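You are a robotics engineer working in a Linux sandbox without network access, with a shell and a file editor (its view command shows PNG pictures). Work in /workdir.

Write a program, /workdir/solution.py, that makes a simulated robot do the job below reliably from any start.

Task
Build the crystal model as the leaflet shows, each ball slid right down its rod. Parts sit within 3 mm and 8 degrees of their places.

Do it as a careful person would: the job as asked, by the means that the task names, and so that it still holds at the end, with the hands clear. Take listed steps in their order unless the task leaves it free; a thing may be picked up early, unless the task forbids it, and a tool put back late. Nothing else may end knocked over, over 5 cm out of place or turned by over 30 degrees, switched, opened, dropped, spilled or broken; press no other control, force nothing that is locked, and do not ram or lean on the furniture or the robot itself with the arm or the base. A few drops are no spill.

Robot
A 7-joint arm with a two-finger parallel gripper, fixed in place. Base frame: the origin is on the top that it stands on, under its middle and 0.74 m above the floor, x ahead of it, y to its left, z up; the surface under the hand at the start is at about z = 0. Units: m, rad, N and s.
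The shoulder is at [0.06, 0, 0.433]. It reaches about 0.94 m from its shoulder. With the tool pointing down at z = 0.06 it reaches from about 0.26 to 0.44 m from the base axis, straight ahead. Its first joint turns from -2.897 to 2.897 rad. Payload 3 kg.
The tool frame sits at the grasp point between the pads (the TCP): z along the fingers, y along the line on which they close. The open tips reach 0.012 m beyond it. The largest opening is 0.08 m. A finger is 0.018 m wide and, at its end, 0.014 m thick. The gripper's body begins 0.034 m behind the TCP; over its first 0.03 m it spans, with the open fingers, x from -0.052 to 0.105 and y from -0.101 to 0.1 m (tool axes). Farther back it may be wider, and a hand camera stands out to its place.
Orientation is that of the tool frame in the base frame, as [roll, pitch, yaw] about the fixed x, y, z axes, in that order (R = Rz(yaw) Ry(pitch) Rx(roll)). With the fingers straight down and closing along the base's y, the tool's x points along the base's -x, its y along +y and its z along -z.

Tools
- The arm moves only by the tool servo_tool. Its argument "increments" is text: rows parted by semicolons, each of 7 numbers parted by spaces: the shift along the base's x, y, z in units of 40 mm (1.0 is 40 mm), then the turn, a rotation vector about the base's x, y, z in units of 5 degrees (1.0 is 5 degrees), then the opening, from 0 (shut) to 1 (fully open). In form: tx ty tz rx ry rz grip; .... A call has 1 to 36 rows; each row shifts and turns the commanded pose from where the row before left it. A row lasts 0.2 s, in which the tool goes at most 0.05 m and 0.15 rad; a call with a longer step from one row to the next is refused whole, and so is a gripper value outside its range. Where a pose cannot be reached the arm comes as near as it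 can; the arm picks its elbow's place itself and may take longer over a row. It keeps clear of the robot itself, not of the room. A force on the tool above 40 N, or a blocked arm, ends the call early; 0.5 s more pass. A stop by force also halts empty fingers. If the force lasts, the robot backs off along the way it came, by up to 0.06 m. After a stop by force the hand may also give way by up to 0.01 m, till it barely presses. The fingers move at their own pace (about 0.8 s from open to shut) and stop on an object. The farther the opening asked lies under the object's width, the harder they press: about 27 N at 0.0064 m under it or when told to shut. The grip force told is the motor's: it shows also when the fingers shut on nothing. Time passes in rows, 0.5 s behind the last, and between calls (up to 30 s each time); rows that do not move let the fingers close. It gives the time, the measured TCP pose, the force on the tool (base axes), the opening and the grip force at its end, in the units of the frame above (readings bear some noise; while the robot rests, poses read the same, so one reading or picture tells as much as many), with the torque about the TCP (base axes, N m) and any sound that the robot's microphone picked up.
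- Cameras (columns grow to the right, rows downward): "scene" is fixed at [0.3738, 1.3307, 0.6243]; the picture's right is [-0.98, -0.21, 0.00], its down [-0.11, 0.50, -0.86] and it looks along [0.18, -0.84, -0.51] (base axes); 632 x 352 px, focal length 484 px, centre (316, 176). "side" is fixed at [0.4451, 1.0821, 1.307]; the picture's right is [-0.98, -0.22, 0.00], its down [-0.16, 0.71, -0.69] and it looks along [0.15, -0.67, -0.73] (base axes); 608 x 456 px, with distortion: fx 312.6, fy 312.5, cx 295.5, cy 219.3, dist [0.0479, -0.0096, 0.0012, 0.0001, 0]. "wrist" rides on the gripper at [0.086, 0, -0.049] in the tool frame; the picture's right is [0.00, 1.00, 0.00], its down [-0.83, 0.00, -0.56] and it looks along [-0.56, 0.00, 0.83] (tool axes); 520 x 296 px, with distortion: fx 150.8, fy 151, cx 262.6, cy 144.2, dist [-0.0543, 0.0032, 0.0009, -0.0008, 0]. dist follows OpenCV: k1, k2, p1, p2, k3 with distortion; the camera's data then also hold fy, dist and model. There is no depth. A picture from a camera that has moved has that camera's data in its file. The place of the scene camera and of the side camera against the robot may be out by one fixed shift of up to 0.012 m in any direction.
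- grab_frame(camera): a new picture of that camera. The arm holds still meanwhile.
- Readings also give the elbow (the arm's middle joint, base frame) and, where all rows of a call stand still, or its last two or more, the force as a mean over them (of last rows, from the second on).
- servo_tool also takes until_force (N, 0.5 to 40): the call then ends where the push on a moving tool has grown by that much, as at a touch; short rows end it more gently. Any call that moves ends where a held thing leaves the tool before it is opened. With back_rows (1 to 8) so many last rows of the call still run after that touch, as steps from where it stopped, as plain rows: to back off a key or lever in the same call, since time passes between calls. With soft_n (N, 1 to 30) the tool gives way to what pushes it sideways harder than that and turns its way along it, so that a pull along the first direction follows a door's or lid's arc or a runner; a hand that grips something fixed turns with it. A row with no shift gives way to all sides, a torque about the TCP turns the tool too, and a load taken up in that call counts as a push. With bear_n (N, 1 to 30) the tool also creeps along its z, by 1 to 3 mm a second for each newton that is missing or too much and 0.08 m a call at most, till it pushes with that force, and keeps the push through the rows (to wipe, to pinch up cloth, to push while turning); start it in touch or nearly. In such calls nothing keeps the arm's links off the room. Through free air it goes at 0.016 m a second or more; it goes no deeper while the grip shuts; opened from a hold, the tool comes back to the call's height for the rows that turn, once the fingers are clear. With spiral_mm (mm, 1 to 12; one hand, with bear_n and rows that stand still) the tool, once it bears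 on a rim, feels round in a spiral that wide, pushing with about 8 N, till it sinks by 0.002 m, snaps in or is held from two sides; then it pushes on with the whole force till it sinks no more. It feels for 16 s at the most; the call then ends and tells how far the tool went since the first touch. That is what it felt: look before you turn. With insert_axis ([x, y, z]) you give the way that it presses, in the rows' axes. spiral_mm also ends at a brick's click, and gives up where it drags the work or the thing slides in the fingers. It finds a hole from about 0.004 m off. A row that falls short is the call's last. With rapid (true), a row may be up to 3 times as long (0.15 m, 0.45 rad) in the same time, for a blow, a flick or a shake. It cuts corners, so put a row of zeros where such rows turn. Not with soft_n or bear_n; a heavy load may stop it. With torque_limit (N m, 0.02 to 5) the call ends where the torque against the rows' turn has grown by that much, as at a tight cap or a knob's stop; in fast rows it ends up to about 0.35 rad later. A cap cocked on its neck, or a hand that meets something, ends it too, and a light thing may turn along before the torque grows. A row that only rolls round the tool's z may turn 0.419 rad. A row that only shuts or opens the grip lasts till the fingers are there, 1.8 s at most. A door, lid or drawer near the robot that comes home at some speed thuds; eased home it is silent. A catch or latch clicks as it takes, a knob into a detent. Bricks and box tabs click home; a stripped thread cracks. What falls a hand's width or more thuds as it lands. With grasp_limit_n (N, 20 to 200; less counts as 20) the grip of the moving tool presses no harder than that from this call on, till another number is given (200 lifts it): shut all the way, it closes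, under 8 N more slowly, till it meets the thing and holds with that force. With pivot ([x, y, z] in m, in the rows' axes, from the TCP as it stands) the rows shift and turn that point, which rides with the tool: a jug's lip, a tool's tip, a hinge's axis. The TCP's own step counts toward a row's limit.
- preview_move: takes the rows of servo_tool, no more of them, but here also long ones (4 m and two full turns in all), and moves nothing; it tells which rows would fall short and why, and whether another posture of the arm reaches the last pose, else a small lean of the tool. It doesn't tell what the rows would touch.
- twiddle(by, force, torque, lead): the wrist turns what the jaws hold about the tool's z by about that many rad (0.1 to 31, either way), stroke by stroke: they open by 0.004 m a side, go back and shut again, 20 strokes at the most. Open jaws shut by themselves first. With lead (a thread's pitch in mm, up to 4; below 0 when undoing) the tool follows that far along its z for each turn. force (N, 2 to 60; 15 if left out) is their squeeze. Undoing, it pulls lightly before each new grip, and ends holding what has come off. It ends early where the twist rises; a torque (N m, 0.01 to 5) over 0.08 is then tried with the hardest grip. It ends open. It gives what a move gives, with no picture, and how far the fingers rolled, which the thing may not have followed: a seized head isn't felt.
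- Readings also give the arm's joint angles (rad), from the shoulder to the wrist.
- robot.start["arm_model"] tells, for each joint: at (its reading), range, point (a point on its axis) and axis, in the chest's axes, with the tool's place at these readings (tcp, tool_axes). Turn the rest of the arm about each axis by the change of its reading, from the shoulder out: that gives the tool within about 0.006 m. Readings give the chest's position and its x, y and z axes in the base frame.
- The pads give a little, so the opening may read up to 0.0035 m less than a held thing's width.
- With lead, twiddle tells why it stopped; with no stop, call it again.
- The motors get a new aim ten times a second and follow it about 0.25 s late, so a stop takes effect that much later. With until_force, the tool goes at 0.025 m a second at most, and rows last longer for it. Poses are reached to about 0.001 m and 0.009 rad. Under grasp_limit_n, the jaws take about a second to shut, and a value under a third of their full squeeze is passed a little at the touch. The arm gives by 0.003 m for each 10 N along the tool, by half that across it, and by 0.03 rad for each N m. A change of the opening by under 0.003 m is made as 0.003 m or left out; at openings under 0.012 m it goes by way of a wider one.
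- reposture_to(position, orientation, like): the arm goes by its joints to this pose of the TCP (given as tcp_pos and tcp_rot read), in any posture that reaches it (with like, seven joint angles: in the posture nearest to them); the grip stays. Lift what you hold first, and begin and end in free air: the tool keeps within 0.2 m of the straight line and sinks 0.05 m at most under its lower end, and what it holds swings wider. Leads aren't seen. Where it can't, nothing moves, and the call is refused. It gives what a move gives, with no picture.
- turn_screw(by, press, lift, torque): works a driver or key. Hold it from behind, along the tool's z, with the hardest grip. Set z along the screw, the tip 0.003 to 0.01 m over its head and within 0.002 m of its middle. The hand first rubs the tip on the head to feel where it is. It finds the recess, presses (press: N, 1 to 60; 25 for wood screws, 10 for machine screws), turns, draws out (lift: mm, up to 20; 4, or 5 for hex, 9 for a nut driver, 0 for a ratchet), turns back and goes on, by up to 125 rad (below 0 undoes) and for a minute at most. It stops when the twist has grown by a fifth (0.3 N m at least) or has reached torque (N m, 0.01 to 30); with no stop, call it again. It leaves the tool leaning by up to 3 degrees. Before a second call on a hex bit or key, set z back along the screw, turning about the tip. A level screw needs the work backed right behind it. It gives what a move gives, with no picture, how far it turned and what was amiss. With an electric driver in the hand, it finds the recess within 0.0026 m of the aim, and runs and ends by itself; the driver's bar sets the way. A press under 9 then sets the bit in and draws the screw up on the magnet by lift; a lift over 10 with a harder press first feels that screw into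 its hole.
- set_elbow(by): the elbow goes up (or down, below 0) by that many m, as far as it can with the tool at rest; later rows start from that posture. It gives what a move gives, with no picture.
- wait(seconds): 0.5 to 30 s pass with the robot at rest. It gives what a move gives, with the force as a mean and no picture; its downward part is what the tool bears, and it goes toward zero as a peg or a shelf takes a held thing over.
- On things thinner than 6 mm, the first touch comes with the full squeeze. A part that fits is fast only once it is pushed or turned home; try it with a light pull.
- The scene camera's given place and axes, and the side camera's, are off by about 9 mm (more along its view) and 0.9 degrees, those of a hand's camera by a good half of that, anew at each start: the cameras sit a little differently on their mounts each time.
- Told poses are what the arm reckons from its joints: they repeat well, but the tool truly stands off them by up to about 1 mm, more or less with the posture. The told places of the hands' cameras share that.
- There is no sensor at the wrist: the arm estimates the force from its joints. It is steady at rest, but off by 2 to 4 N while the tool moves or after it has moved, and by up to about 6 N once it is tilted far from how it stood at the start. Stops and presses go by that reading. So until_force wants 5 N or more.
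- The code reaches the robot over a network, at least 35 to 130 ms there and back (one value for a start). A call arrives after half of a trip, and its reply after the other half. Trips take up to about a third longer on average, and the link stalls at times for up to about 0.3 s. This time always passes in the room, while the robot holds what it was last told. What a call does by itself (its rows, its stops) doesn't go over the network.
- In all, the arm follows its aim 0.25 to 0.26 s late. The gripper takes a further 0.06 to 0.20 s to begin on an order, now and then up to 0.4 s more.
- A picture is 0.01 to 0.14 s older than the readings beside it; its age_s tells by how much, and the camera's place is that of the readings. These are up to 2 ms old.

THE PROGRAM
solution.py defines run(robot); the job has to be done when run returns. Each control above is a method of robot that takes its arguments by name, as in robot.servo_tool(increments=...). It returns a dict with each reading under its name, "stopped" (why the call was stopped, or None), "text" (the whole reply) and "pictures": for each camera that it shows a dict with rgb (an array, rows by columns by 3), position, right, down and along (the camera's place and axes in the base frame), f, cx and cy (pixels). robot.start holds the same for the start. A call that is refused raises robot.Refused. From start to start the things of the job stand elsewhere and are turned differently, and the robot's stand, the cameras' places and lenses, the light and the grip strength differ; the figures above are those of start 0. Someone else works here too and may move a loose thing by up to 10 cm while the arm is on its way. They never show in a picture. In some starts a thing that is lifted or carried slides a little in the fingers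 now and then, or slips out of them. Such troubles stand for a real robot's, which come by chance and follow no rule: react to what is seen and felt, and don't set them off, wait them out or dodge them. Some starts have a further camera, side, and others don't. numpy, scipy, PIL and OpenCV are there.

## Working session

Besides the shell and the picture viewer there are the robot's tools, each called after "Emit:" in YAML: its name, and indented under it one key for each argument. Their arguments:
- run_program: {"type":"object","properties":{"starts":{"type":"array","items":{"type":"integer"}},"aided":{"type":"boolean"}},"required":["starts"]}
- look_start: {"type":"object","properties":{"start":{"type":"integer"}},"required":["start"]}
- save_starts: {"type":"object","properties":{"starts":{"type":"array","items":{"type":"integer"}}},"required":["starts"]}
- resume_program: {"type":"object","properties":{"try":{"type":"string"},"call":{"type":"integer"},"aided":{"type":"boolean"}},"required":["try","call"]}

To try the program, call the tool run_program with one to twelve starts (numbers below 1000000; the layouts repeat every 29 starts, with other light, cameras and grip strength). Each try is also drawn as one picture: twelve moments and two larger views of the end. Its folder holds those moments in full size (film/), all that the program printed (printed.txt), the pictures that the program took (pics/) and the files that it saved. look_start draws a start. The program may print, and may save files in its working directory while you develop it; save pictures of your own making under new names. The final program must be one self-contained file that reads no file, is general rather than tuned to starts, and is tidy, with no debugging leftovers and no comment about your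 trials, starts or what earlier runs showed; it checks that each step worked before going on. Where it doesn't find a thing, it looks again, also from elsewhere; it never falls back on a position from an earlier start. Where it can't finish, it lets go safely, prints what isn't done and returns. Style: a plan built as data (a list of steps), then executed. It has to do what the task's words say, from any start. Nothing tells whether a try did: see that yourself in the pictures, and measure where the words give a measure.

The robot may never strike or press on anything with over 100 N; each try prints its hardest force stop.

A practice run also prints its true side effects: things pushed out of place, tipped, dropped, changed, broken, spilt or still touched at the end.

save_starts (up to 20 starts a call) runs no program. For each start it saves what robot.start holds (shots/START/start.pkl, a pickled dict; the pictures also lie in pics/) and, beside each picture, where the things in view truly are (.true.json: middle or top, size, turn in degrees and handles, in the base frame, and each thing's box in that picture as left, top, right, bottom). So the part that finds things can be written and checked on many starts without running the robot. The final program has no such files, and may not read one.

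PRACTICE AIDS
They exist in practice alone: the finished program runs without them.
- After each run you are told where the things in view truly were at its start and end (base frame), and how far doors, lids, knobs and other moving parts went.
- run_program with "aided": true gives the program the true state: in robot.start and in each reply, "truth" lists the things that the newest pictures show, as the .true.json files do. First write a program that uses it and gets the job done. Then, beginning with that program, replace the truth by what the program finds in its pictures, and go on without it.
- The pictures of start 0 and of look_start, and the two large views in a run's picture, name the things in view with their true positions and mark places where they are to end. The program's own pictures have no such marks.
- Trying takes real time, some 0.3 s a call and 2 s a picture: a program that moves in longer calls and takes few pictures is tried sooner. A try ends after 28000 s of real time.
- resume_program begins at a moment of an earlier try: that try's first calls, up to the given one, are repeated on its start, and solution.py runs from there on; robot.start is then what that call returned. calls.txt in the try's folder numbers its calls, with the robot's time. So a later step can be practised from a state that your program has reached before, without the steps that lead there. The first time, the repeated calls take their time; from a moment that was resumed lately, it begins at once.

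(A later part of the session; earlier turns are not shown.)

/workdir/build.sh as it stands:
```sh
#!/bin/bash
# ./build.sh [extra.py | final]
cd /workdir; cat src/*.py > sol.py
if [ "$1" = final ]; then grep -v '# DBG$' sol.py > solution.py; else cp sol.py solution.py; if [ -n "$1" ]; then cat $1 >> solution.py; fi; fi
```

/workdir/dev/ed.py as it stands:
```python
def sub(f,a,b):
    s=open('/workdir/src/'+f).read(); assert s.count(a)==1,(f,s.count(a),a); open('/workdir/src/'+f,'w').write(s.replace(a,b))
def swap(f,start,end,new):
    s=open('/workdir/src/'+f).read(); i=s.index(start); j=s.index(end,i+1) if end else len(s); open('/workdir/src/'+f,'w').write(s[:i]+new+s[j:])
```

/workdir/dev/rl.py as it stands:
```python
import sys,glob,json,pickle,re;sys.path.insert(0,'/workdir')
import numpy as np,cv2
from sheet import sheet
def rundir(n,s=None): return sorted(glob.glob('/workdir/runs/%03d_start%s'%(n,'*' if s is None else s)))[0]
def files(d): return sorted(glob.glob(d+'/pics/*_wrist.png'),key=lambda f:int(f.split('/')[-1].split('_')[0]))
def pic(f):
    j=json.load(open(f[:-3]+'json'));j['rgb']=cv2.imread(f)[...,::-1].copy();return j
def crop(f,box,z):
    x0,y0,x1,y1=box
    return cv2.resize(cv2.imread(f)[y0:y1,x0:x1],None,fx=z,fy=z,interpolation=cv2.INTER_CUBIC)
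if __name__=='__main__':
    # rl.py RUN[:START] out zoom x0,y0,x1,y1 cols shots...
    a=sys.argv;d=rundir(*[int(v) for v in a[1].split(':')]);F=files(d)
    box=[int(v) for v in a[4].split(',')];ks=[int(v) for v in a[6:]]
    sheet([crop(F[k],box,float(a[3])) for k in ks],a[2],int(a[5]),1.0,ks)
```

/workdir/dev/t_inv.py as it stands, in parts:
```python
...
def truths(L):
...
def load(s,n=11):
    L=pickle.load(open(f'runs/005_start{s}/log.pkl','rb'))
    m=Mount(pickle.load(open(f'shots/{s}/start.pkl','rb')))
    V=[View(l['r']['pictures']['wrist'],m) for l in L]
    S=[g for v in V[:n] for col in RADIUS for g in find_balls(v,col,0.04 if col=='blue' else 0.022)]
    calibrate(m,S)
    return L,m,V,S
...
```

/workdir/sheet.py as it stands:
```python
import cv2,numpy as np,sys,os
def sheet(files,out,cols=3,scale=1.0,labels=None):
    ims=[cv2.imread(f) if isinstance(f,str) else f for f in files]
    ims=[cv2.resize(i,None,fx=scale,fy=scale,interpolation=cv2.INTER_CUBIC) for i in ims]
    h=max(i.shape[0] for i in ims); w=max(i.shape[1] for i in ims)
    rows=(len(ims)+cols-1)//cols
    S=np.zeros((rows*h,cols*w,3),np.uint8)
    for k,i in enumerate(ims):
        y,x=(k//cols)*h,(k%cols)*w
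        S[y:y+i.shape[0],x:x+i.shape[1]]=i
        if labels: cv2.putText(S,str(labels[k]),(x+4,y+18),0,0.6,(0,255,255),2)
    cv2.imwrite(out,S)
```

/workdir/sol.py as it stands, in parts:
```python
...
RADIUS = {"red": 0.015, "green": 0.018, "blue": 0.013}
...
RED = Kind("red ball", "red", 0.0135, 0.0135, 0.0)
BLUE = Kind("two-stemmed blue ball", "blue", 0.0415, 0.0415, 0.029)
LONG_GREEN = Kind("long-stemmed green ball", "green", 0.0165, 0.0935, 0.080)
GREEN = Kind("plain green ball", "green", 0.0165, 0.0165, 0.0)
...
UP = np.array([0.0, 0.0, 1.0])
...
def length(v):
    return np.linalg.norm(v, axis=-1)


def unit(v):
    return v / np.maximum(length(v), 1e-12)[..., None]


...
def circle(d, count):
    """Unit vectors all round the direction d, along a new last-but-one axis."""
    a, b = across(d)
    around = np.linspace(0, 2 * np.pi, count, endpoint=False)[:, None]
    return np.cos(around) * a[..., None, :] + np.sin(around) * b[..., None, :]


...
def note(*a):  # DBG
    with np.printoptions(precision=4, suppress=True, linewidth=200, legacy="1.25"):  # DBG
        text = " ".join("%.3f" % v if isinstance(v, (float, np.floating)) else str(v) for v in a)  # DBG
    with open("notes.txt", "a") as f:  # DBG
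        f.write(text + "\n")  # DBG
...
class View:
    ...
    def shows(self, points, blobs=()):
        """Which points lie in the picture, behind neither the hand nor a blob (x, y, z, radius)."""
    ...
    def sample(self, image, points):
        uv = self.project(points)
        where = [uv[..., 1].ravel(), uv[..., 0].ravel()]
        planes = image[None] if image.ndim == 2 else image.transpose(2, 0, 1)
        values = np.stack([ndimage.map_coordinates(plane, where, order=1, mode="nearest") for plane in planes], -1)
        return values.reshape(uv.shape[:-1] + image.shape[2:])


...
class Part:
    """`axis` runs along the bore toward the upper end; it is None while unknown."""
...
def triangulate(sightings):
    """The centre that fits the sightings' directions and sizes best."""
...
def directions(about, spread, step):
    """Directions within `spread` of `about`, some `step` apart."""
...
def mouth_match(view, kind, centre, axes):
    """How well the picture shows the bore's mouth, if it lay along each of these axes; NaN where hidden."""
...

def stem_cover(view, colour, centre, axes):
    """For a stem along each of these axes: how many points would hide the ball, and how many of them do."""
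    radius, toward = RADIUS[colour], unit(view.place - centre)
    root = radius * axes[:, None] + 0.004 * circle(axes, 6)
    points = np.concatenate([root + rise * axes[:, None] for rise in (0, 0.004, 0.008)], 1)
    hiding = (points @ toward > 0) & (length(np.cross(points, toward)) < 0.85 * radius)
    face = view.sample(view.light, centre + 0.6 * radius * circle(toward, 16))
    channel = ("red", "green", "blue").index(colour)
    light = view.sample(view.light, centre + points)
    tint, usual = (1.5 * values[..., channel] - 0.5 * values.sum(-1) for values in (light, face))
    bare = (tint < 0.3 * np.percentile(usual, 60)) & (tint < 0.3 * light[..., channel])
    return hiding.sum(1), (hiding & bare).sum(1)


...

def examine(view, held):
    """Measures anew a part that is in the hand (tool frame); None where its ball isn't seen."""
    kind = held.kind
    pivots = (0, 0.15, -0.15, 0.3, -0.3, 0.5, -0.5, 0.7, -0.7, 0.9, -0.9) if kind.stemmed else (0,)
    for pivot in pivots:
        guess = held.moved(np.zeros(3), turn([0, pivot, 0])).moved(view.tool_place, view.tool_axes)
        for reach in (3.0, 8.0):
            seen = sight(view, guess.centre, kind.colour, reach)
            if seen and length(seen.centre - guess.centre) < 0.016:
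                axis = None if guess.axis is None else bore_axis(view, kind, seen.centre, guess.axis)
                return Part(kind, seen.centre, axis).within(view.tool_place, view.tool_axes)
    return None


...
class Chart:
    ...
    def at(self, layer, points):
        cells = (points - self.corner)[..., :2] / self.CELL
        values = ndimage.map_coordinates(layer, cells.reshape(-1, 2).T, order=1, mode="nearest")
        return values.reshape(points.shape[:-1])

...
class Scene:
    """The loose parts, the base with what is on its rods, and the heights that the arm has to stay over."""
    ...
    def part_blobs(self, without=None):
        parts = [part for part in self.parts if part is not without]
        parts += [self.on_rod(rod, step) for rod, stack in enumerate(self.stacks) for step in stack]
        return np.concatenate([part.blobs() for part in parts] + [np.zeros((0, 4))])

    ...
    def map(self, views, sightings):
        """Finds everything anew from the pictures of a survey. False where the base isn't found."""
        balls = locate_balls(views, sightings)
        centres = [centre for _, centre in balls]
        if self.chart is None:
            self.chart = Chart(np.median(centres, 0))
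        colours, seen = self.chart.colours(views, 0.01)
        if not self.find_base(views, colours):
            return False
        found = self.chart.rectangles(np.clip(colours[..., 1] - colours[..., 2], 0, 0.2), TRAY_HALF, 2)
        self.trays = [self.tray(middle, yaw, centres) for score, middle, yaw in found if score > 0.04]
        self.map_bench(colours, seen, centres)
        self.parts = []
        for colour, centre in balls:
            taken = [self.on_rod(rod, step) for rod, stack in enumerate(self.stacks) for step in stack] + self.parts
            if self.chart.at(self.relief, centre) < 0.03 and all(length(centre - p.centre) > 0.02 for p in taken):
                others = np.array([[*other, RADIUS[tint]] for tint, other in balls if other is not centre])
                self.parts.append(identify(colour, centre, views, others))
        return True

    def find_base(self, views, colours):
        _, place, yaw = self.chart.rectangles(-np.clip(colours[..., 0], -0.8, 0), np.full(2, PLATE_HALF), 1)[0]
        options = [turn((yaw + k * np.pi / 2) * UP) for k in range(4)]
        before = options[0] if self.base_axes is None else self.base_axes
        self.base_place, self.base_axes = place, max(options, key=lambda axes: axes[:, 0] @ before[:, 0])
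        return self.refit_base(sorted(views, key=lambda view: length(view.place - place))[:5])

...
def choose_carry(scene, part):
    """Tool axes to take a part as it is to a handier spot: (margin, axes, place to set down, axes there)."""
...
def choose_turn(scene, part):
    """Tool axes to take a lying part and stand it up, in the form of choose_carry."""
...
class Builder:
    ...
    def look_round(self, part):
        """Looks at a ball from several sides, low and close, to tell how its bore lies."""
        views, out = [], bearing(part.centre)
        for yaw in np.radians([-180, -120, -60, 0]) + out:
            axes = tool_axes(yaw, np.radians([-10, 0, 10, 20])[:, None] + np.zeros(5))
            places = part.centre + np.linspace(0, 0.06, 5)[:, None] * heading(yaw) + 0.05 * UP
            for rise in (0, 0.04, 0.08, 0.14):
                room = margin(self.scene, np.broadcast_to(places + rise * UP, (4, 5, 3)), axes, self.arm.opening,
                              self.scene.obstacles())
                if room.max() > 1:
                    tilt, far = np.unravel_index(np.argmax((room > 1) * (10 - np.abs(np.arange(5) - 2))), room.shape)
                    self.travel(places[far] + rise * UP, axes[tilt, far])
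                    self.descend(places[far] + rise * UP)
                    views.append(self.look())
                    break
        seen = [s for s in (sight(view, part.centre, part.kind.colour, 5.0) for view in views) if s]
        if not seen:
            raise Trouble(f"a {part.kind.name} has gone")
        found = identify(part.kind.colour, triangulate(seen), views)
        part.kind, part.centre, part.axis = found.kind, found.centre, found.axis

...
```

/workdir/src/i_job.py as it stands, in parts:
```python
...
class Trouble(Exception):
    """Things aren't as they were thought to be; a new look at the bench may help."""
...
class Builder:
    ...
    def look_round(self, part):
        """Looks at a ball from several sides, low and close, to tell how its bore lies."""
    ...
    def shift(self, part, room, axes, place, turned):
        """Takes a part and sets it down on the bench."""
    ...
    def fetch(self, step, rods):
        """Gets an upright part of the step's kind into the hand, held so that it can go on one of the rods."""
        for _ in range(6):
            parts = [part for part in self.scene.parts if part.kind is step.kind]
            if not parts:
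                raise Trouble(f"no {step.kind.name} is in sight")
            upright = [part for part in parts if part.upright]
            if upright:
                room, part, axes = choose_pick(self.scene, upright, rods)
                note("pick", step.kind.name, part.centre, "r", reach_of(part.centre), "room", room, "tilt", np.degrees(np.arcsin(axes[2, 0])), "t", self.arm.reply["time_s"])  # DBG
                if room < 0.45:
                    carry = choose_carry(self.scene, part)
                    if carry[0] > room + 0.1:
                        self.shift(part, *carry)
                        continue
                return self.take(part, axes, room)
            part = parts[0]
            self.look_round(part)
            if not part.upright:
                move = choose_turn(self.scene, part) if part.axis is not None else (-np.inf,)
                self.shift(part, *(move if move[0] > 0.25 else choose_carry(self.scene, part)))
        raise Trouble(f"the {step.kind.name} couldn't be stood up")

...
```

View /tmp/a.png

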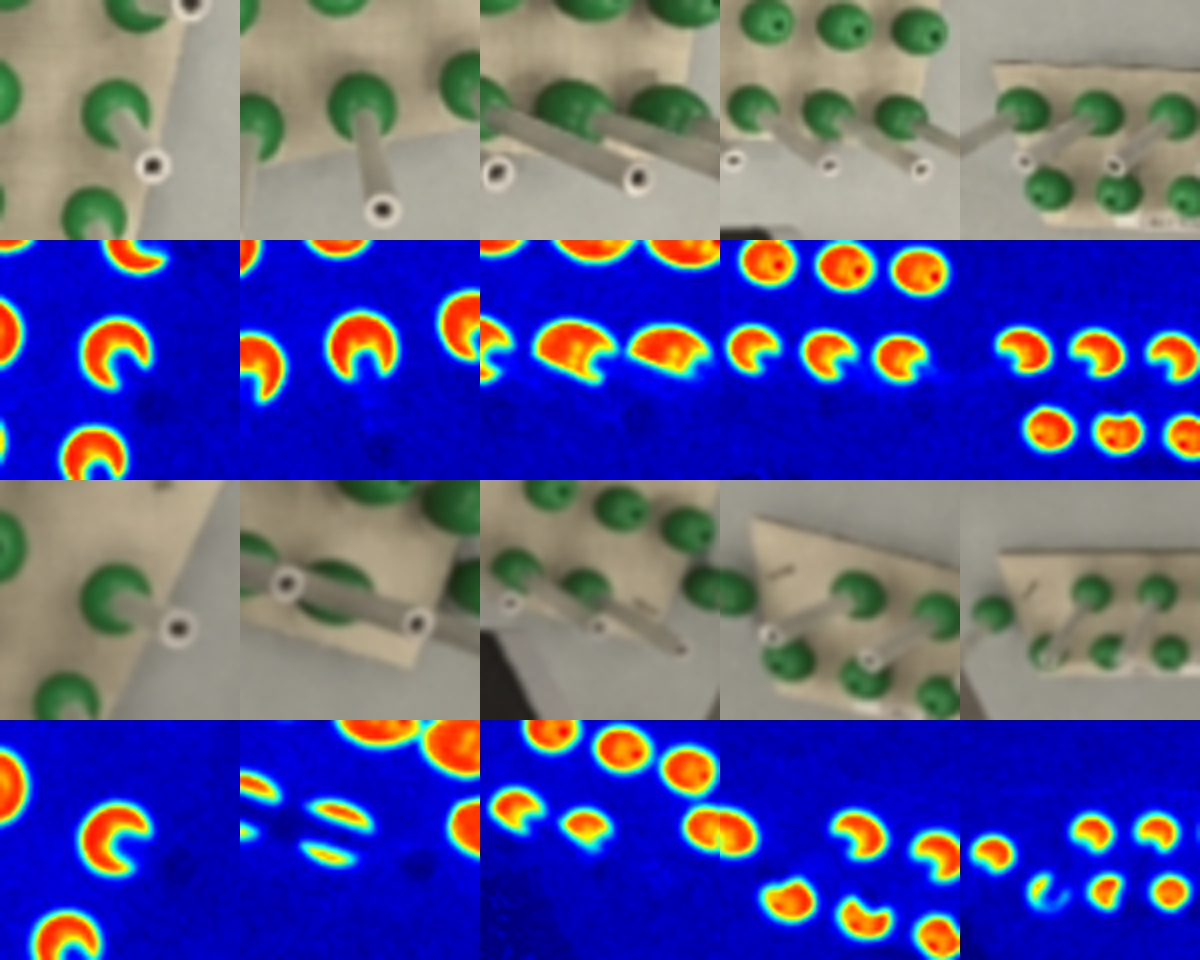

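```bash
cd /workdir && python - <<'EOF'
import sys;sys.path.insert(0,'dev')
from ed import *
swap('e_parts.py','def stem_cover','def examine','''def stem_cover(views, colour, centre, axes, blobs=()):
    """For a stem along each of these axes: the share of what it would hide of the ball that is indeed hidden."""
    radius, channel = RADIUS[colour], ("red", "green", "blue").index(colour)
    root = radius * axes[:, None] + 0.0025 * circle(axes, 4)
    points = np.concatenate([root + rise * axes[:, None] for rise in (0.002, 0.005, 0.008)], 1)
    hiding, hidden = 4, 0
    for view in views:
        toward = unit(view.place - centre)
        before = (points @ toward > 0) & (length(np.cross(points, toward)) < 0.85 * radius)
        before[before] = view.shows(centre + points[before], blobs)
        light = view.sample(view.light, centre + points)
        grey = light.sum(-1) > 1.9 * light[..., channel]
        hiding, hidden = hiding + before.sum(1), hidden + (before & grey).sum(1)
    return hidden / hiding


def nearest_views(views, centre, blobs=()):
    return sorted((view for view in views if view.shows(centre, blobs)), key=lambda v: length(v.place - centre))[:6]


def standing_stem(colour, centre, views):
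    """The stemmed part that stands upright with its ball here, or None."""
    if colour == "blue" and centre[2] > 0.035:
        return Part(BLUE, centre, UP)
    if colour == "green" and stem_cover(nearest_views(views, centre), colour, centre, UP[None])[0] > 0.6:
        return Part(LONG_GREEN, centre, UP)
    return None


def identify(colour, centre, views, blobs=()):
    """Tells which kind of part a ball belongs to, and how its bore lies."""
    kind, axes = {"red": RED, "green": GREEN, "blue": BLUE}[colour], directions(UP, np.radians(115), 0.08)
    views = nearest_views(views, centre, blobs)
    if not views:
        return Part(kind, centre, None)
    if kind is not RED:
        stem = stem_cover(views, colour, centre, axes, blobs)
        note("   st", colour, centre, len(views), "stem", stem[0], stem.max(), np.degrees(np.arccos(axes[np.argmax(stem), 2])))  # DBG
        if kind is BLUE or stem.max() > 0.6:
            axis = UP if stem[0] > stem.max() - 0.1 else axes[np.argmax(stem)]
            return Part(BLUE if kind is BLUE else LONG_GREEN, centre, axis)
    match = np.array([mouth_match(view, kind, centre, sign * axes) for view in views for sign in (1, -1)])
    hole = np.nansum(match, 0) / (np.isfinite(match).sum(0) + 1)
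    axis = axes[np.argmax(hole)] * np.sign(axes[np.argmax(hole), 2])
    note("   id", colour, centre, len(views), "hole", hole.max(), hole[:12].max(), np.degrees(np.arccos(axis[2])))  # DBG
    if hole.max() < 0.2:
        return Part(kind, centre, None)
    return Part(kind, centre, UP if axis[2] > np.cos(np.radians(15)) else axis)


''')
swap('g_scene.py','''        self.parts = []
        for colour, centre in balls:''','''    def find_base''','''        self.parts, others = [], []
        for colour, centre in balls:
            taken = np.concatenate([self.part_blobs()[:, :3]] + [[other] for _, other in others])
            if self.chart.at(self.relief, centre) < 0.03 and length(taken - centre).min(initial=1) > 0.02:
                stemmed = standing_stem(colour, centre, views)
                self.parts.append(stemmed) if stemmed else others.append((colour, centre))
        blobs = self.part_blobs()
        self.parts += [identify(colour, centre, views, blobs) for colour, centre in others]
        return True

''')
sub('i_job.py','found = identify(part.kind.colour, triangulate(seen), views)','found = identify(part.kind.colour, triangulate(seen), views, self.scene.part_blobs(without=part))')
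EOF
./build.sh; cat > dev/t_id.py <<'EOF'
import sys;sys.path.insert(0,'dev')
from t_inv import *
import sol
out=[]
sol.note=lambda *a:out.append(a)
for s in (0,2,13,24,9,23):
    L,m,V,S=load(s,8);T=truths(L);R={};out.clear()
    sc=Scene();sc.map(V[:8],[g for g in S])
    for p in sc.parts:
        t=min(T,key=lambda t:length(t[1]-p.centre))
        if t[0]!=p.kind.name or p.upright!=(t[2] in (0,180)): print('BAD',t,p.kind.name,p.axis)
        if p.kind.colour=='green': R.setdefault((t[0][:5],'up'),[]).append(stem_cover(nearest_views(V[:8],p.centre),'green',p.centre,UP[None]))
    for o in out:
        if o[0].strip() in ('st','id'):
            t=min(T,key=lambda t:length(t[1]-o[2]));R.setdefault((t[0][:5],o[0].strip(),t[2]%180),[]).append(np.round(o[5:7],2))
    print(s,len(sc.parts),' '.join('%s %s %s'%(k,np.min(v,0).round(2),np.max(v,0).round(2)) for k,v in R.items() if k[1]!='id'))
EOF
python dev/t_id.py
```

```text
BAD ('red ball', array([0.259, 0.7  , 0.013]), 0, 29.0) red ball None
BAD ('plain green ball', array([0.81 , 0.262, 0.025]), 0, 129.0) long-stemmed green ball [-0.9585  0.2325  0.165 ]
BAD ('plain green ball', array([0.774, 0.307, 0.025]), 0, 129.0) long-stemmed green ball [-0.9348  0.278   0.221 ]
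0 15 ('long-', 'up') [0.91] [0.94] ('plain', 'up') [0.02] [0.1] ('plain', 'st', 0) [0.  0.5] [0.03 0.68]
2 15 ('long-', 'up') [0.91] [0.94] ('plain', 'up') [0.03] [0.16] ('plain', 'st', 0) [0.03 0.38] [0.16 0.5 ]
13 15 ('long-', 'up') [0.9] [0.94] ('plain', 'up') [0.02] [0.11] ('plain', 'st', 0) [0.02 0.4 ] [0.05 0.45] ('plain', 'st', 101) [0.   0.45] [0.   0.45]
BAD ('plain green ball', array([ 0.768, -0.07 ,  0.025]), 0, -148.0) long-stemmed green ball [0.3546 0.923  0.1497]
24 15 ('long-', 'up') [0.92] [0.94] ('plain', 'up') [0.02] [0.16] ('plain', 'st', 0) [0.02 0.33] [0.08 0.67]
BAD ('plain green ball', array([ 0.568, -0.536,  0.017]), 0, -166.0) long-stemmed green ball [0.5057 0.8589 0.0804]
9 15 ('long-', 'up') [0.9] [0.93] ('plain', 'up') [0.02] [0.05] ('plain', 'st', 0) [0.  0.4] [0.02 0.73]
BAD ('plain green ball', array([ 0.762, -0.128,  0.025]), 0, 89.0) long-stemmed green ball [-0.6266  0.7692  0.1252]
23 15 ('long-', 'up') [0.9] [0.92] ('plain', 'up') [0.08] [0.14] ('plain', 'st', 0) [0.  0.5] [0.12 0.68]
```

```bash
cd /workdir && python - <<'EOF'
import sys;sys.path.insert(0,'dev')
from ed import *
swap('e_parts.py','''    if kind is not RED:
        stem = stem_cover''','def examine','''    match = np.array([mouth_match(view, kind, centre, sign * axes) for view in views for sign in (1, -1)])
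    hole = np.nansum(match, 0) / (np.isfinite(match).sum(0) + 1)
    axis = axes[np.argmax(hole)] * np.sign(axes[np.argmax(hole), 2])
    note("   id", colour, centre, len(views), "hole", hole.max(), hole[:12].max(), np.degrees(np.arccos(axis[2])))  # DBG
    upright = hole.max() > 0.2 and axis[2] > np.cos(np.radians(15))
    if kind is BLUE or kind is GREEN and not (upright and hole.max() > 0.4):
        stem = stem_cover(views, colour, centre, axes, blobs)
        note("   st", colour, centre, len(views), "stem", stem[0], stem.max(), np.degrees(np.arccos(axes[np.argmax(stem), 2])))  # DBG
        if kind is BLUE or stem.max() > 0.6:
            axis = UP if stem[0] > stem.max() - 0.1 else axes[np.argmax(stem)]
            return Part(BLUE if kind is BLUE else LONG_GREEN, centre, axis)
    return Part(kind, centre, UP if upright else axis if hole.max() > 0.2 else None)


''')
sub('e_parts.py','''        before = (points @ toward > 0) & (length(np.cross(points, toward)) < 0.85 * radius)
''','''        within = 0.95 * radius - 1.5 * length(view.place - centre) / view.f
        before = (points @ toward > 0) & (length(np.cross(points, toward)) < within)
''')
swap('i_job.py','''            parts = [part for part in self.scene.parts if part.kind is step.kind]''','''            if upright:''','''            upright = [part for part in self.scene.parts if part.kind is step.kind and part.upright]
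''')
swap('i_job.py','''            part = parts[0]
''','''        raise Trouble(f"the {step.kind.name} couldn't be stood''','''            for part in self.scene.parts:
                if part.kind.colour == step.kind.colour and not part.upright:
                    self.look_round(part)
                    if part.kind is step.kind:
                        break
            else:
                raise Trouble(f"no {step.kind.name} is in sight")
            if not part.upright:
                move = choose_turn(self.scene, part) if part.axis is not None else (-np.inf,)
                self.shift(part, *(move if move[0] > 0.25 else choose_carry(self.scene, part)))
''')
sub('i_job.py','''        found = identify(part.kind.colour, triangulate(seen), views, self.scene.part_blobs(without=part))
''','''        colour, centre = part.kind.colour, triangulate(seen)
        found = standing_stem(colour, centre, views) or identify(colour, centre, views, self.scene.part_blobs(part))
''')
EOF
./build.sh; python dev/t_id.py
```

```text
BAD ('red ball', array([0.259, 0.7  , 0.013]), 0, 29.0) red ball None
0 15 ('long-', 'up') [0.86] [0.92] ('plain', 'up') [0.] [0.]
2 15 ('long-', 'up') [0.86] [0.92] ('plain', 'up') [0.] [0.]
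13 15 ('long-', 'up') [0.86] [0.92] ('plain', 'up') [0.] [0.] ('plain', 'st', 101) [0. 0.] [0. 0.]
24 15 ('long-', 'up') [0.87] [0.92] ('plain', 'up') [0.] [0.]
9 15 ('long-', 'up') [0.85] [0.91] ('plain', 'up') [0.] [0.]
23 15 ('long-', 'up') [0.8] [0.9] ('plain', 'up') [0.] [0.]
```

Emit:
run_program:
  starts: [0,13,24,23,1,3,4,5]
  aided: true

```text
start 0: the program crashed; ended at 4 s after 3 calls; force stops 0; side effects: none; picture: runs/009_start0/film.png
truly, at the start (base frame, m): crystal model base middle [0.557, 0.416, 0.088], turned 162.0 degrees; long-stemmed green ball middle [0.795, 0.175, 0.063], turned 129.0 degrees; plain green ball middle [0.846, 0.216, 0.025], turned 129.0 degrees; long-stemmed green ball middle [0.758, 0.22, 0.063], turned 129.0 degrees; plain green ball middle [0.81, 0.262, 0.025], turned 129.0 degrees; long-stemmed green ball middle [0.722, 0.266, 0.063], turned 129.0 degrees; plain green ball middle [0.774, 0.307, 0.025], turned 129.0 degrees; long-stemmed green ball middle [0.686, 0.311, 0.063], turned 129.0 degrees; plain green ball middle [0.738, 0.352, 0.025], turned 129.0 degrees; red ball middle [0.457, 0.547, 0.021], turned 135.0 degrees; red ball middle [0.375, 0.629, 0.021], turned 135.0 degrees; red ball middle [0.259, 0.7, 0.013], turned 29.0 degrees; red ball middle [0.504, 0.593, 0.021], turned 135.0 degrees; red ball middle [0.463, 0.634, 0.021], turned 135.0 degrees; red ball middle [0.422, 0.675, 0.021], turned 135.0 degrees; two-stemmed blue ball middle [0.416, 0.588, 0.05], turned 135.0 degrees
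truly, at the end (base frame, m): crystal model base middle [0.557, 0.416, 0.088], turned 162.0 degrees; long-stemmed green ball middle [0.795, 0.175, 0.063], turned 129.0 degrees; plain green ball middle [0.846, 0.216, 0.025], turned 129.0 degrees; long-stemmed green ball middle [0.758, 0.22, 0.063], turned 129.0 degrees; plain green ball middle [0.81, 0.262, 0.025], turned 129.0 degrees; long-stemmed green ball middle [0.722, 0.266, 0.063], turned 129.0 degrees; plain green ball middle [0.774, 0.307, 0.025], turned 129.0 degrees; long-stemmed green ball middle [0.686, 0.311, 0.063], turned 129.0 degrees; plain green ball middle [0.738, 0.352, 0.025], turned 129.0 degrees; red ball middle [0.457, 0.547, 0.021], turned 135.0 degrees; red ball middle [0.375, 0.629, 0.021], turned 135.0 degrees; red ball middle [0.259, 0.7, 0.013], turned 29.0 degrees; red ball middle [0.504, 0.593, 0.021], turned 135.0 degrees; red ball middle [0.463, 0.634, 0.021], turned 135.0 degrees; red ball middle [0.422, 0.675, 0.021], turned 135.0 degrees; two-stemmed blue ball middle [0.416, 0.588, 0.05], turned 135.0 degrees
Traceback (most recent call last):
  File "solution.py", line 1414, in run
    builder.survey()
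    ~~~~~~~~~~~~~~^^
  File "solution.py", line 1175, in survey
    self.middle = self.find_work()
                  ~~~~~~~~~~~~~~^^
  File "solution.py", line 1164, in find_work
    view = self.look()
  File "solution.py", line 1148, in look
    record(self.shots, self.truth, self.mount.error, self.held and (self.held.kind.name, self.held.centre, self.held.axis), reply["time_s"], self.arm.width)  # DBG
                                                                                                                            ~~~~~^^^^^^^^^^
KeyError: 'time_s'

start 13: the program crashed; ended at 4 s after 3 calls; force stops 0; side effects: none; picture: runs/009_start13/film.png
truly, at the start (base frame, m): crystal model base middle [0.47, 0.484, 0.088], turned -49.0 degrees; long-stemmed green ball middle [0.74, 0.264, 0.063], turned 135.0 degrees; plain green ball middle [0.829, 0.252, 0.017], turned -169.0 degrees; long-stemmed green ball middle [0.699, 0.305, 0.063], turned 135.0 degrees; plain green ball middle [0.746, 0.351, 0.025], turned 135.0 degrees; long-stemmed green ball middle [0.658, 0.346, 0.063], turned 135.0 degrees; plain green ball middle [0.705, 0.392, 0.025], turned 135.0 degrees; long-stemmed green ball middle [0.617, 0.387, 0.063], turned 135.0 degrees; plain green ball middle [0.664, 0.433, 0.025], turned 135.0 degrees; red ball middle [0.388, 0.59, 0.021], turned 173.0 degrees; red ball middle [0.323, 0.708, 0.021], turned -178.0 degrees; red ball middle [0.183, 0.761, 0.013], turned -159.0 degrees; red ball middle [0.46, 0.72, 0.013], turned 42.0 degrees; red ball middle [0.392, 0.705, 0.021], turned 135.0 degrees; red ball middle [0.309, 0.769, 0.021], turned 75.0 degrees; two-stemmed blue ball middle [0.358, 0.668, 0.05], turned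 -131.0 degrees
truly, at the end (base frame, m): crystal model base middle [0.47, 0.484, 0.088], turned -49.0 degrees; long-stemmed green ball middle [0.74, 0.264, 0.063], turned 135.0 degrees; plain green ball middle [0.829, 0.252, 0.017], turned -169.0 degrees; long-stemmed green ball middle [0.699, 0.305, 0.063], turned 135.0 degrees; plain green ball middle [0.746, 0.351, 0.025], turned 135.0 degrees; long-stemmed green ball middle [0.658, 0.346, 0.063], turned 135.0 degrees; plain green ball middle [0.705, 0.392, 0.025], turned 135.0 degrees; long-stemmed green ball middle [0.617, 0.387, 0.063], turned 135.0 degrees; plain green ball middle [0.664, 0.433, 0.025], turned 135.0 degrees; red ball middle [0.388, 0.59, 0.021], turned 173.0 degrees; red ball middle [0.323, 0.708, 0.021], turned -178.0 degrees; red ball middle [0.183, 0.761, 0.013], turned -159.0 degrees; red ball middle [0.46, 0.72, 0.013], turned 42.0 degrees; red ball middle [0.392, 0.705, 0.021], turned 135.0 degrees; red ball middle [0.309, 0.769, 0.021], turned 75.0 degrees; two-stemmed blue ball middle [0.358, 0.668, 0.05], turned -131.0 degrees
Traceback (most recent call last):
  File "solution.py", line 1414, in run
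    builder.survey()
    ~~~~~~~~~~~~~~^^
  File "solution.py", line 1175, in survey
    self.middle = self.find_work()
                  ~~~~~~~~~~~~~~^^
  File "solution.py", line 1164, in find_work
    view = self.look()
  File "solution.py", line 1148, in look
    record(self.shots, self.truth, self.mount.error, self.held and (self.held.kind.name, self.held.centre, self.held.axis), reply["time_s"], self.arm.width)  # DBG
                                                                                                                            ~~~~~^^^^^^^^^^
KeyError: 'time_s'

start 24: the program crashed; ended at 3 s after 3 calls; force stops 0; side effects: none; picture: runs/009_start24/film.png
truly, at the start (base frame, m): crystal model base middle [0.705, 0.091, 0.088], turned -86.0 degrees; long-stemmed green ball middle [0.699, -0.264, 0.063], turned 90.0 degrees; plain green ball middle [0.765, -0.264, 0.025], turned 90.0 degrees; long-stemmed green ball middle [0.699, -0.206, 0.063], turned 90.0 degrees; plain green ball middle [0.765, -0.206, 0.025], turned 90.0 degrees; long-stemmed green ball middle [0.7, -0.148, 0.063], turned 90.0 degrees; plain green ball middle [0.766, -0.148, 0.025], turned 90.0 degrees; long-stemmed green ball middle [0.7, -0.09, 0.063], turned 90.0 degrees; plain green ball middle [0.768, -0.07, 0.025], turned -148.0 degrees; red ball middle [0.713, 0.26, 0.021], turned 92.0 degrees; red ball middle [0.71, 0.376, 0.021], turned 92.0 degrees; red ball middle [0.652, 0.519, 0.014], turned -102.0 degrees; red ball middle [0.779, 0.261, 0.021], turned 92.0 degrees; red ball middle [0.778, 0.319, 0.021], turned 92.0 degrees; red ball middle [0.752, 0.434, 0.021], turned -173.0 degrees; two-stemmed blue ball middle [0.712,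 0.318, 0.05], turned 92.0 degrees
truly, at the end (base frame, m): crystal model base middle [0.705, 0.091, 0.088], turned -86.0 degrees; long-stemmed green ball middle [0.699, -0.264, 0.063], turned 90.0 degrees; plain green ball middle [0.765, -0.264, 0.025], turned 90.0 degrees; long-stemmed green ball middle [0.699, -0.206, 0.063], turned 90.0 degrees; plain green ball middle [0.765, -0.206, 0.025], turned 90.0 degrees; long-stemmed green ball middle [0.7, -0.148, 0.063], turned 90.0 degrees; plain green ball middle [0.766, -0.148, 0.025], turned 90.0 degrees; long-stemmed green ball middle [0.7, -0.09, 0.063], turned 90.0 degrees; plain green ball middle [0.768, -0.07, 0.025], turned -148.0 degrees; red ball middle [0.713, 0.26, 0.021], turned 92.0 degrees; red ball middle [0.71, 0.376, 0.021], turned 92.0 degrees; red ball middle [0.652, 0.519, 0.014], turned -102.0 degrees; red ball middle [0.779, 0.261, 0.021], turned 92.0 degrees; red ball middle [0.778, 0.319, 0.021], turned 92.0 degrees; red ball middle [0.752, 0.434, 0.021], turned -173.0 degrees; two-stemmed blue ball middle [0.712, 0.318, 0.05], turned 92.0 degrees
Traceback (most recent call last):
  File "solution.py", line 1414, in run
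    builder.survey()
    ~~~~~~~~~~~~~~^^
  File "solution.py", line 1175, in survey
    self.middle = self.find_work()
                  ~~~~~~~~~~~~~~^^
  File "solution.py", line 1164, in find_work
    view = self.look()
  File "solution.py", line 1148, in look
    record(self.shots, self.truth, self.mount.error, self.held and (self.held.kind.name, self.held.centre, self.held.axis), reply["time_s"], self.arm.width)  # DBG
                                                                                                                            ~~~~~^^^^^^^^^^
KeyError: 'time_s'

start 23: the program crashed; ended at 2 s after 3 calls; force stops 0; side effects: none; picture: runs/009_start23/film.png
truly, at the start (base frame, m): crystal model base middle [0.633, 0.168, 0.088], turned -167.0 degrees; long-stemmed green ball middle [0.722, -0.231, 0.055], turned -141.0 degrees; plain green ball middle [0.761, -0.186, 0.025], turned 89.0 degrees; long-stemmed green ball middle [0.696, -0.128, 0.063], turned 89.0 degrees; plain green ball middle [0.762, -0.128, 0.025], turned 89.0 degrees; long-stemmed green ball middle [0.697, -0.07, 0.063], turned 89.0 degrees; plain green ball middle [0.763, -0.07, 0.025], turned 89.0 degrees; long-stemmed green ball middle [0.697, -0.012, 0.063], turned 89.0 degrees; plain green ball middle [0.76, 0.012, 0.025], turned 38.0 degrees; red ball middle [0.71, 0.313, 0.021], turned 90.0 degrees; red ball middle [0.71, 0.429, 0.021], turned 90.0 degrees; red ball middle [0.643, 0.515, 0.014], turned -46.0 degrees; red ball middle [0.776, 0.313, 0.021], turned 90.0 degrees; red ball middle [0.776, 0.371, 0.021], turned 90.0 degrees; red ball middle [0.756, 0.454, 0.021], turned -170.0 degrees; two-stemmed blue ball middle [0.71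, 0.371, 0.05], turned 90.0 degrees
truly, at the end (base frame, m): crystal model base middle [0.633, 0.168, 0.088], turned -167.0 degrees; long-stemmed green ball middle [0.722, -0.231, 0.055], turned -141.0 degrees; plain green ball middle [0.761, -0.186, 0.025], turned 89.0 degrees; long-stemmed green ball middle [0.696, -0.128, 0.063], turned 89.0 degrees; plain green ball middle [0.762, -0.128, 0.025], turned 89.0 degrees; long-stemmed green ball middle [0.697, -0.07, 0.063], turned 89.0 degrees; plain green ball middle [0.763, -0.07, 0.025], turned 89.0 degrees; long-stemmed green ball middle [0.697, -0.012, 0.063], turned 89.0 degrees; plain green ball middle [0.76, 0.012, 0.025], turned 38.0 degrees; red ball middle [0.71, 0.313, 0.021], turned 90.0 degrees; red ball middle [0.71, 0.429, 0.021], turned 90.0 degrees; red ball middle [0.643, 0.515, 0.014], turned -46.0 degrees; red ball middle [0.776, 0.313, 0.021], turned 90.0 degrees; red ball middle [0.776, 0.371, 0.021], turned 90.0 degrees; red ball middle [0.756, 0.454, 0.021], turned -170.0 degrees; two-stemmed blue ball middle [0.71, 0.371, 0.05], turned 90.0 degrees
Traceback (most recent call last):
  File "solution.py", line 1414, in run
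    builder.survey()
    ~~~~~~~~~~~~~~^^
  File "solution.py", line 1175, in survey
    self.middle = self.find_work()
                  ~~~~~~~~~~~~~~^^
  File "solution.py", line 1164, in find_work
    view = self.look()
  File "solution.py", line 1148, in look
    record(self.shots, self.truth, self.mount.error, self.held and (self.held.kind.name, self.held.centre, self.held.axis), reply["time_s"], self.arm.width)  # DBG
                                                                                                                            ~~~~~^^^^^^^^^^
KeyError: 'time_s'

start 1: the program crashed; ended at 3 s after 3 calls; force stops 0; side effects: none; picture: runs/009_start1/film.png
truly, at the start (base frame, m): crystal model base middle [0.7, -0.01, 0.088], turned 91.0 degrees; long-stemmed green ball middle [0.693, -0.353, 0.063], turned 87.0 degrees; plain green ball middle [0.759, -0.357, 0.025], turned 87.0 degrees; long-stemmed green ball middle [0.696, -0.295, 0.063], turned 87.0 degrees; plain green ball middle [0.762, -0.299, 0.025], turned 87.0 degrees; long-stemmed green ball middle [0.699, -0.237, 0.063], turned 87.0 degrees; plain green ball middle [0.765, -0.241, 0.025], turned 87.0 degrees; long-stemmed green ball middle [0.702, -0.179, 0.063], turned 87.0 degrees; plain green ball middle [0.768, -0.183, 0.025], turned 87.0 degrees; red ball middle [0.725, 0.174, 0.021], turned -103.0 degrees; red ball middle [0.684, 0.263, 0.021], turned -9.0 degrees; red ball middle [0.591, 0.351, 0.013], turned 150.0 degrees; red ball middle [0.776, 0.163, 0.021], turned 90.0 degrees; red ball middle [0.776, 0.221, 0.021], turned 90.0 degrees; red ball middle [0.76, 0.289, 0.021], turned 138.0 degrees; two-stemmed blue ball middle [0.71, 0.221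, 0.05], turned 90.0 degrees
truly, at the end (base frame, m): crystal model base middle [0.7, -0.01, 0.088], turned 91.0 degrees; long-stemmed green ball middle [0.693, -0.353, 0.063], turned 87.0 degrees; plain green ball middle [0.759, -0.357, 0.025], turned 87.0 degrees; long-stemmed green ball middle [0.696, -0.295, 0.063], turned 87.0 degrees; plain green ball middle [0.762, -0.299, 0.025], turned 87.0 degrees; long-stemmed green ball middle [0.699, -0.237, 0.063], turned 87.0 degrees; plain green ball middle [0.765, -0.241, 0.025], turned 87.0 degrees; long-stemmed green ball middle [0.702, -0.179, 0.063], turned 87.0 degrees; plain green ball middle [0.768, -0.183, 0.025], turned 87.0 degrees; red ball middle [0.725, 0.174, 0.021], turned -103.0 degrees; red ball middle [0.684, 0.263, 0.021], turned -9.0 degrees; red ball middle [0.591, 0.351, 0.013], turned 150.0 degrees; red ball middle [0.776, 0.163, 0.021], turned 90.0 degrees; red ball middle [0.776, 0.221, 0.021], turned 90.0 degrees; red ball middle [0.76, 0.289, 0.021], turned 138.0 degrees; two-stemmed blue ball middle [0.71, 0.221, 0.05], turned 90.0 degrees
Traceback (most recent call last):
  File "solution.py", line 1414, in run
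    builder.survey()
    ~~~~~~~~~~~~~~^^
  File "solution.py", line 1175, in survey
    self.middle = self.find_work()
                  ~~~~~~~~~~~~~~^^
  File "solution.py", line 1164, in find_work
    view = self.look()
  File "solution.py", line 1148, in look
    record(self.shots, self.truth, self.mount.error, self.held and (self.held.kind.name, self.held.centre, self.held.axis), reply["time_s"], self.arm.width)  # DBG
                                                                                                                            ~~~~~^^^^^^^^^^
KeyError: 'time_s'

start 3: the program crashed; ended at 3 s after 3 calls; force stops 0; side effects: none; picture: runs/009_start3/film.png
truly, at the start (base frame, m): crystal model base middle [0.504, 0.504, 0.088], turned -163.0 degrees; long-stemmed green ball middle [0.754, 0.234, 0.063], turned -29.0 degrees; plain green ball middle [0.792, 0.292, 0.025], turned 131.0 degrees; long-stemmed green ball middle [0.704, 0.293, 0.063], turned 131.0 degrees; plain green ball middle [0.754, 0.336, 0.025], turned 131.0 degrees; long-stemmed green ball middle [0.666, 0.337, 0.063], turned 131.0 degrees; plain green ball middle [0.716, 0.38, 0.025], turned 131.0 degrees; long-stemmed green ball middle [0.628, 0.381, 0.063], turned 131.0 degrees; plain green ball middle [0.678, 0.424, 0.025], turned 131.0 degrees; red ball middle [0.387, 0.617, 0.021], turned 135.0 degrees; red ball middle [0.304, 0.699, 0.021], turned 135.0 degrees; red ball middle [0.218, 0.666, 0.013], turned -32.0 degrees; red ball middle [0.433, 0.664, 0.021], turned 135.0 degrees; red ball middle [0.392, 0.705, 0.021], turned 135.0 degrees; red ball middle [0.351, 0.746, 0.021], turned 135.0 degrees; two-stemmed blue ball middle [0.346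, 0.658, 0.05], turned 135.0 degrees
truly, at the end (base frame, m): crystal model base middle [0.504, 0.504, 0.088], turned -163.0 degrees; long-stemmed green ball middle [0.754, 0.234, 0.063], turned -29.0 degrees; plain green ball middle [0.792, 0.292, 0.025], turned 131.0 degrees; long-stemmed green ball middle [0.704, 0.293, 0.063], turned 131.0 degrees; plain green ball middle [0.754, 0.336, 0.025], turned 131.0 degrees; long-stemmed green ball middle [0.666, 0.337, 0.063], turned 131.0 degrees; plain green ball middle [0.716, 0.38, 0.025], turned 131.0 degrees; long-stemmed green ball middle [0.628, 0.381, 0.063], turned 131.0 degrees; plain green ball middle [0.678, 0.424, 0.025], turned 131.0 degrees; red ball middle [0.387, 0.617, 0.021], turned 135.0 degrees; red ball middle [0.304, 0.699, 0.021], turned 135.0 degrees; red ball middle [0.218, 0.666, 0.013], turned -32.0 degrees; red ball middle [0.433, 0.664, 0.021], turned 135.0 degrees; red ball middle [0.392, 0.705, 0.021], turned 135.0 degrees; red ball middle [0.351, 0.746, 0.021], turned 135.0 degrees; two-stemmed blue ball middle [0.346, 0.658, 0.05], turned 135.0 degrees
Traceback (most recent call last):
  File "solution.py", line 1414, in run
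    builder.survey()
    ~~~~~~~~~~~~~~^^
  File "solution.py", line 1175, in survey
    self.middle = self.find_work()
                  ~~~~~~~~~~~~~~^^
  File "solution.py", line 1164, in find_work
    view = self.look()
  File "solution.py", line 1148, in look
    record(self.shots, self.truth, self.mount.error, self.held and (self.held.kind.name, self.held.centre, self.held.axis), reply["time_s"], self.arm.width)  # DBG
                                                                                                                            ~~~~~^^^^^^^^^^
KeyError: 'time_s'

start 4: the program crashed; ended at 3 s after 3 calls; force stops 0; side effects: none; picture: runs/009_start4/film.png
truly, at the start (base frame, m): crystal model base middle [0.704, 0.074, 0.088], turned 93.0 degrees; long-stemmed green ball middle [0.71, -0.299, 0.063], turned 87.0 degrees; plain green ball middle [0.771, -0.329, 0.025], turned 73.0 degrees; long-stemmed green ball middle [0.713, -0.241, 0.063], turned 87.0 degrees; plain green ball middle [0.779, -0.244, 0.025], turned 87.0 degrees; long-stemmed green ball middle [0.715, -0.183, 0.063], turned 87.0 degrees; plain green ball middle [0.781, -0.186, 0.025], turned 87.0 degrees; long-stemmed green ball middle [0.735, -0.113, 0.063], turned 85.0 degrees; plain green ball middle [0.784, -0.128, 0.025], turned 87.0 degrees; red ball middle [0.71, 0.213, 0.021], turned 90.0 degrees; red ball middle [0.723, 0.315, 0.021], turned 81.0 degrees; red ball middle [0.695, 0.45, 0.013], turned -141.0 degrees; red ball middle [0.776, 0.213, 0.021], turned 90.0 degrees; red ball middle [0.776, 0.271, 0.021], turned 90.0 degrees; red ball middle [0.776, 0.329, 0.021], turned 90.0 degrees; two-stemmed blue ball middle [0.71, 0.271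, 0.05], turned 90.0 degrees
truly, at the end (base frame, m): crystal model base middle [0.704, 0.074, 0.088], turned 93.0 degrees; long-stemmed green ball middle [0.71, -0.299, 0.063], turned 87.0 degrees; plain green ball middle [0.771, -0.329, 0.025], turned 73.0 degrees; long-stemmed green ball middle [0.713, -0.241, 0.063], turned 87.0 degrees; plain green ball middle [0.779, -0.244, 0.025], turned 87.0 degrees; long-stemmed green ball middle [0.715, -0.183, 0.063], turned 87.0 degrees; plain green ball middle [0.781, -0.186, 0.025], turned 87.0 degrees; long-stemmed green ball middle [0.735, -0.113, 0.063], turned 85.0 degrees; plain green ball middle [0.784, -0.128, 0.025], turned 87.0 degrees; red ball middle [0.71, 0.213, 0.021], turned 90.0 degrees; red ball middle [0.723, 0.315, 0.021], turned 81.0 degrees; red ball middle [0.695, 0.45, 0.013], turned -141.0 degrees; red ball middle [0.776, 0.213, 0.021], turned 90.0 degrees; red ball middle [0.776, 0.271, 0.021], turned 90.0 degrees; red ball middle [0.776, 0.329, 0.021], turned 90.0 degrees; two-stemmed blue ball middle [0.71, 0.271, 0.05], turned 90.0 degrees
Traceback (most recent call last):
  File "solution.py", line 1414, in run
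    builder.survey()
    ~~~~~~~~~~~~~~^^
  File "solution.py", line 1175, in survey
    self.middle = self.find_work()
                  ~~~~~~~~~~~~~~^^
  File "solution.py", line 1164, in find_work
    view = self.look()
  File "solution.py", line 1148, in look
    record(self.shots, self.truth, self.mount.error, self.held and (self.held.kind.name, self.held.centre, self.held.axis), reply["time_s"], self.arm.width)  # DBG
                                                                                                                            ~~~~~^^^^^^^^^^
KeyError: 'time_s'

start 5: the program crashed; ended at 4 s after 3 calls; force stops 0; side effects: none; picture: runs/009_start5/film.png
truly, at the start (base frame, m): crystal model base middle [0.692, 0.023, 0.088], turned 86.0 degrees; long-stemmed green ball middle [0.688, -0.293, 0.063], turned 85.0 degrees; plain green ball middle [0.754, -0.299, 0.025], turned 85.0 degrees; long-stemmed green ball middle [0.693, -0.236, 0.063], turned 85.0 degrees; plain green ball middle [0.759, -0.241, 0.025], turned 85.0 degrees; long-stemmed green ball middle [0.698, -0.178, 0.063], turned 85.0 degrees; plain green ball middle [0.764, -0.183, 0.025], turned 85.0 degrees; long-stemmed green ball middle [0.703, -0.12, 0.063], turned 85.0 degrees; plain green ball middle [0.769, -0.126, 0.025], turned 85.0 degrees; red ball middle [0.696, 0.223, 0.021], turned 76.0 degrees; red ball middle [0.703, 0.342, 0.021], turned 69.0 degrees; red ball middle [0.627, 0.414, 0.013], turned -178.0 degrees; red ball middle [0.846, 0.18, 0.013], turned 112.0 degrees; red ball middle [0.757, 0.265, 0.021], turned -139.0 degrees; red ball middle [0.769, 0.369, 0.021], turned -123.0 degrees; two-stemmed blue ball middle [0.71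, 0.279, 0.05], turned 76.0 degrees
truly, at the end (base frame, m): crystal model base middle [0.692, 0.023, 0.088], turned 86.0 degrees; long-stemmed green ball middle [0.688, -0.293, 0.063], turned 85.0 degrees; plain green ball middle [0.754, -0.299, 0.025], turned 85.0 degrees; long-stemmed green ball middle [0.693, -0.236, 0.063], turned 85.0 degrees; plain green ball middle [0.759, -0.241, 0.025], turned 85.0 degrees; long-stemmed green ball middle [0.698, -0.178, 0.063], turned 85.0 degrees; plain green ball middle [0.764, -0.183, 0.025], turned 85.0 degrees; long-stemmed green ball middle [0.703, -0.12, 0.063], turned 85.0 degrees; plain green ball middle [0.769, -0.126, 0.025], turned 85.0 degrees; red ball middle [0.696, 0.223, 0.021], turned 76.0 degrees; red ball middle [0.703, 0.342, 0.021], turned 69.0 degrees; red ball middle [0.627, 0.414, 0.013], turned -178.0 degrees; red ball middle [0.846, 0.18, 0.013], turned 112.0 degrees; red ball middle [0.757, 0.265, 0.021], turned -139.0 degrees; red ball middle [0.769, 0.369, 0.021], turned -123.0 degrees; two-stemmed blue ball middle [0.71, 0.279, 0.05], turned 76.0 degrees
Traceback (most recent call last):
  File "solution.py", line 1414, in run
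    builder.survey()
    ~~~~~~~~~~~~~~^^
  File "solution.py", line 1175, in survey
    self.middle = self.find_work()
                  ~~~~~~~~~~~~~~^^
  File "solution.py", line 1164, in find_work
    view = self.look()
  File "solution.py", line 1148, in look
    record(self.shots, self.truth, self.mount.error, self.held and (self.held.kind.name, self.held.centre, self.held.axis), reply["time_s"], self.arm.width)  # DBG
                                                                                                                            ~~~~~^^^^^^^^^^
KeyError: 'time_s'
```

```bash
cd /workdir && sed -i 's/reply\["time_s"\], self.arm.width)  # DBG/self.arm.reply["time_s"], self.arm.width)  # DBG/' src/i_job.py && ./build.sh && cat > dev/smoke.py <<'EOF'
"""replays a run's pictures through solution.py with an ideal arm: smoke.py RUN[:START] [shots]"""
import sys,os,runpy;sys.path.insert(0,'/workdir/dev')
from rl import *
from scipy.spatial.transform import Rotation as Ro
d=rundir(*[int(v) for v in sys.argv[1].split(':')]);F=files(d);N=int(sys.argv[2]) if len(sys.argv)>2 else 15
s=int(d.split('start')[-1]);st=pickle.load(open(f'/workdir/shots/{s}/start.pkl','rb'))
class End(BaseException):pass
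class R:
    class Refused(Exception):pass
    start=st;k=0;p=np.array(st['tcp_pos']);R=Ro.from_euler('xyz',st['tcp_rot']);w=.08;asked=.08
    def r(s): return dict(tcp_pos=list(s.p),tcp_rot=list(s.R.as_euler('xyz')),contact_force=[0,0,0],gripper_width=s.w,gripper_force=0,stopped=None,text='',time_s=0.)
    def servo_tool(s,increments,**k):
        for row in increments.split(';'):
            v=np.array(row.split(),float);s.p=s.p+v[:3]*.04;s.R=Ro.from_rotvec(np.radians(v[3:6]*5))*s.R
            if v[6]>0: s.w=s.asked=v[6]*.08
            else: s.w=0.0125 if s.asked<.03 else s.asked-.011
        return s.r()
    def reposture_to(s,position,orientation,like): s.p=np.array(position);s.R=Ro.from_euler('xyz',orientation);return s.r()
    def wait(s,seconds): return s.r()
    def grab_frame(s,camera):
        s.k+=1
        if s.k>N: raise End
        return dict(pictures={'wrist':pic(F[s.k])})
os.makedirs('/tmp/sm',exist_ok=True);os.chdir('/tmp/sm');os.system('rm -f *')
try: runpy.run_path('/workdir/solution.py')['run'](R())
except End: print('smoke ok')
EOF
python dev/smoke.py 8 20; grep -v -e '^   id' /tmp/sm/notes.txt | cut -c1-140 | tail -32; python -m pyflakes solution.py 2>&1 | head -5
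```

```text
smoke ok
     mouth 0.890 [ 0.7 -0.6]
    
    at [-0.0003  0.0002  0.0004] 
    got 0.028 [0. 0. 0.] 
  rod 0 2.565
     mouth 0.429 [ 0.6 -0.3]
   held [-0.5387  0.318   4.2712] moved [-0.5385  0.3177  0.2709] lean [0.2 0. ]  # 12
   base [-1.314  -0.5389  0.8361] 0.853
     mouth 0.520 [ 0.  -0.4]
   held [-0.511   0.3345  4.2557] moved [ 0.0278  0.0165 -0.0156] lean [6.4 0. ]  # 13
   base [ 0.3081 -0.2501 -0.1519] 0.888
    over [0.0001 0.0007 3.0005]
    in [  0.0001   0.0007 -12.4987] [0. 0. 0.] 
     mouth 0.490 [-0.  -0.4]
   held [-0.3991  0.3246  4.2081] moved [ 0.1118 -0.0098 -0.0476] lean [6.2 0.1]  # 14
  seat 0 (array([-0.7313, -1.4987, -4.9586]), 0.4, 0.984375)  # 15
pick two-stemmed blue ball [0.7102 0.3223 0.0494] r 0.726 room 3.259 tilt 15.000 t 0.000
  low [-1.0671 -0.2665  2.2241] [-0.6834 -1.6068 -0.0271] [0.52, 0.72] # 17
    
    at [-0.0001  0.0001  0.0014] 
    got 0.013 [0. 0. 0.] 
  rod 0 2.390
     mouth 0.573 [0.9 0. ]
   held [-8.497   0.4539 32.8952] moved [-0.9908  0.4538  1.882 ] lean [ 0.3 -0.3]  # 18
   base [-0.1006  0.5527  0.5923] 0.931
     mouth 0.575 [ 1.1 -0. ]
   held [-8.4069  0.4104 32.783 ] moved [ 0.0901 -0.0435 -0.1122] lean [ 1.4 -0.3]  # 19
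   base [ 0.0932 -0.2227  0.0533] 0.908
    over [0.0003 0.0005 3.0001]
    in [  0.0003   0.0005 -25.9999] [0. 0. 0.] 
     mouth 0.573 [-0.2  0. ]
   held [-8.6596  0.4368 33.0117] moved [-0.2528  0.0265  0.2287] lean [ 1.5 -0.3]  # 20
python3.13: No module named pyflakes
```

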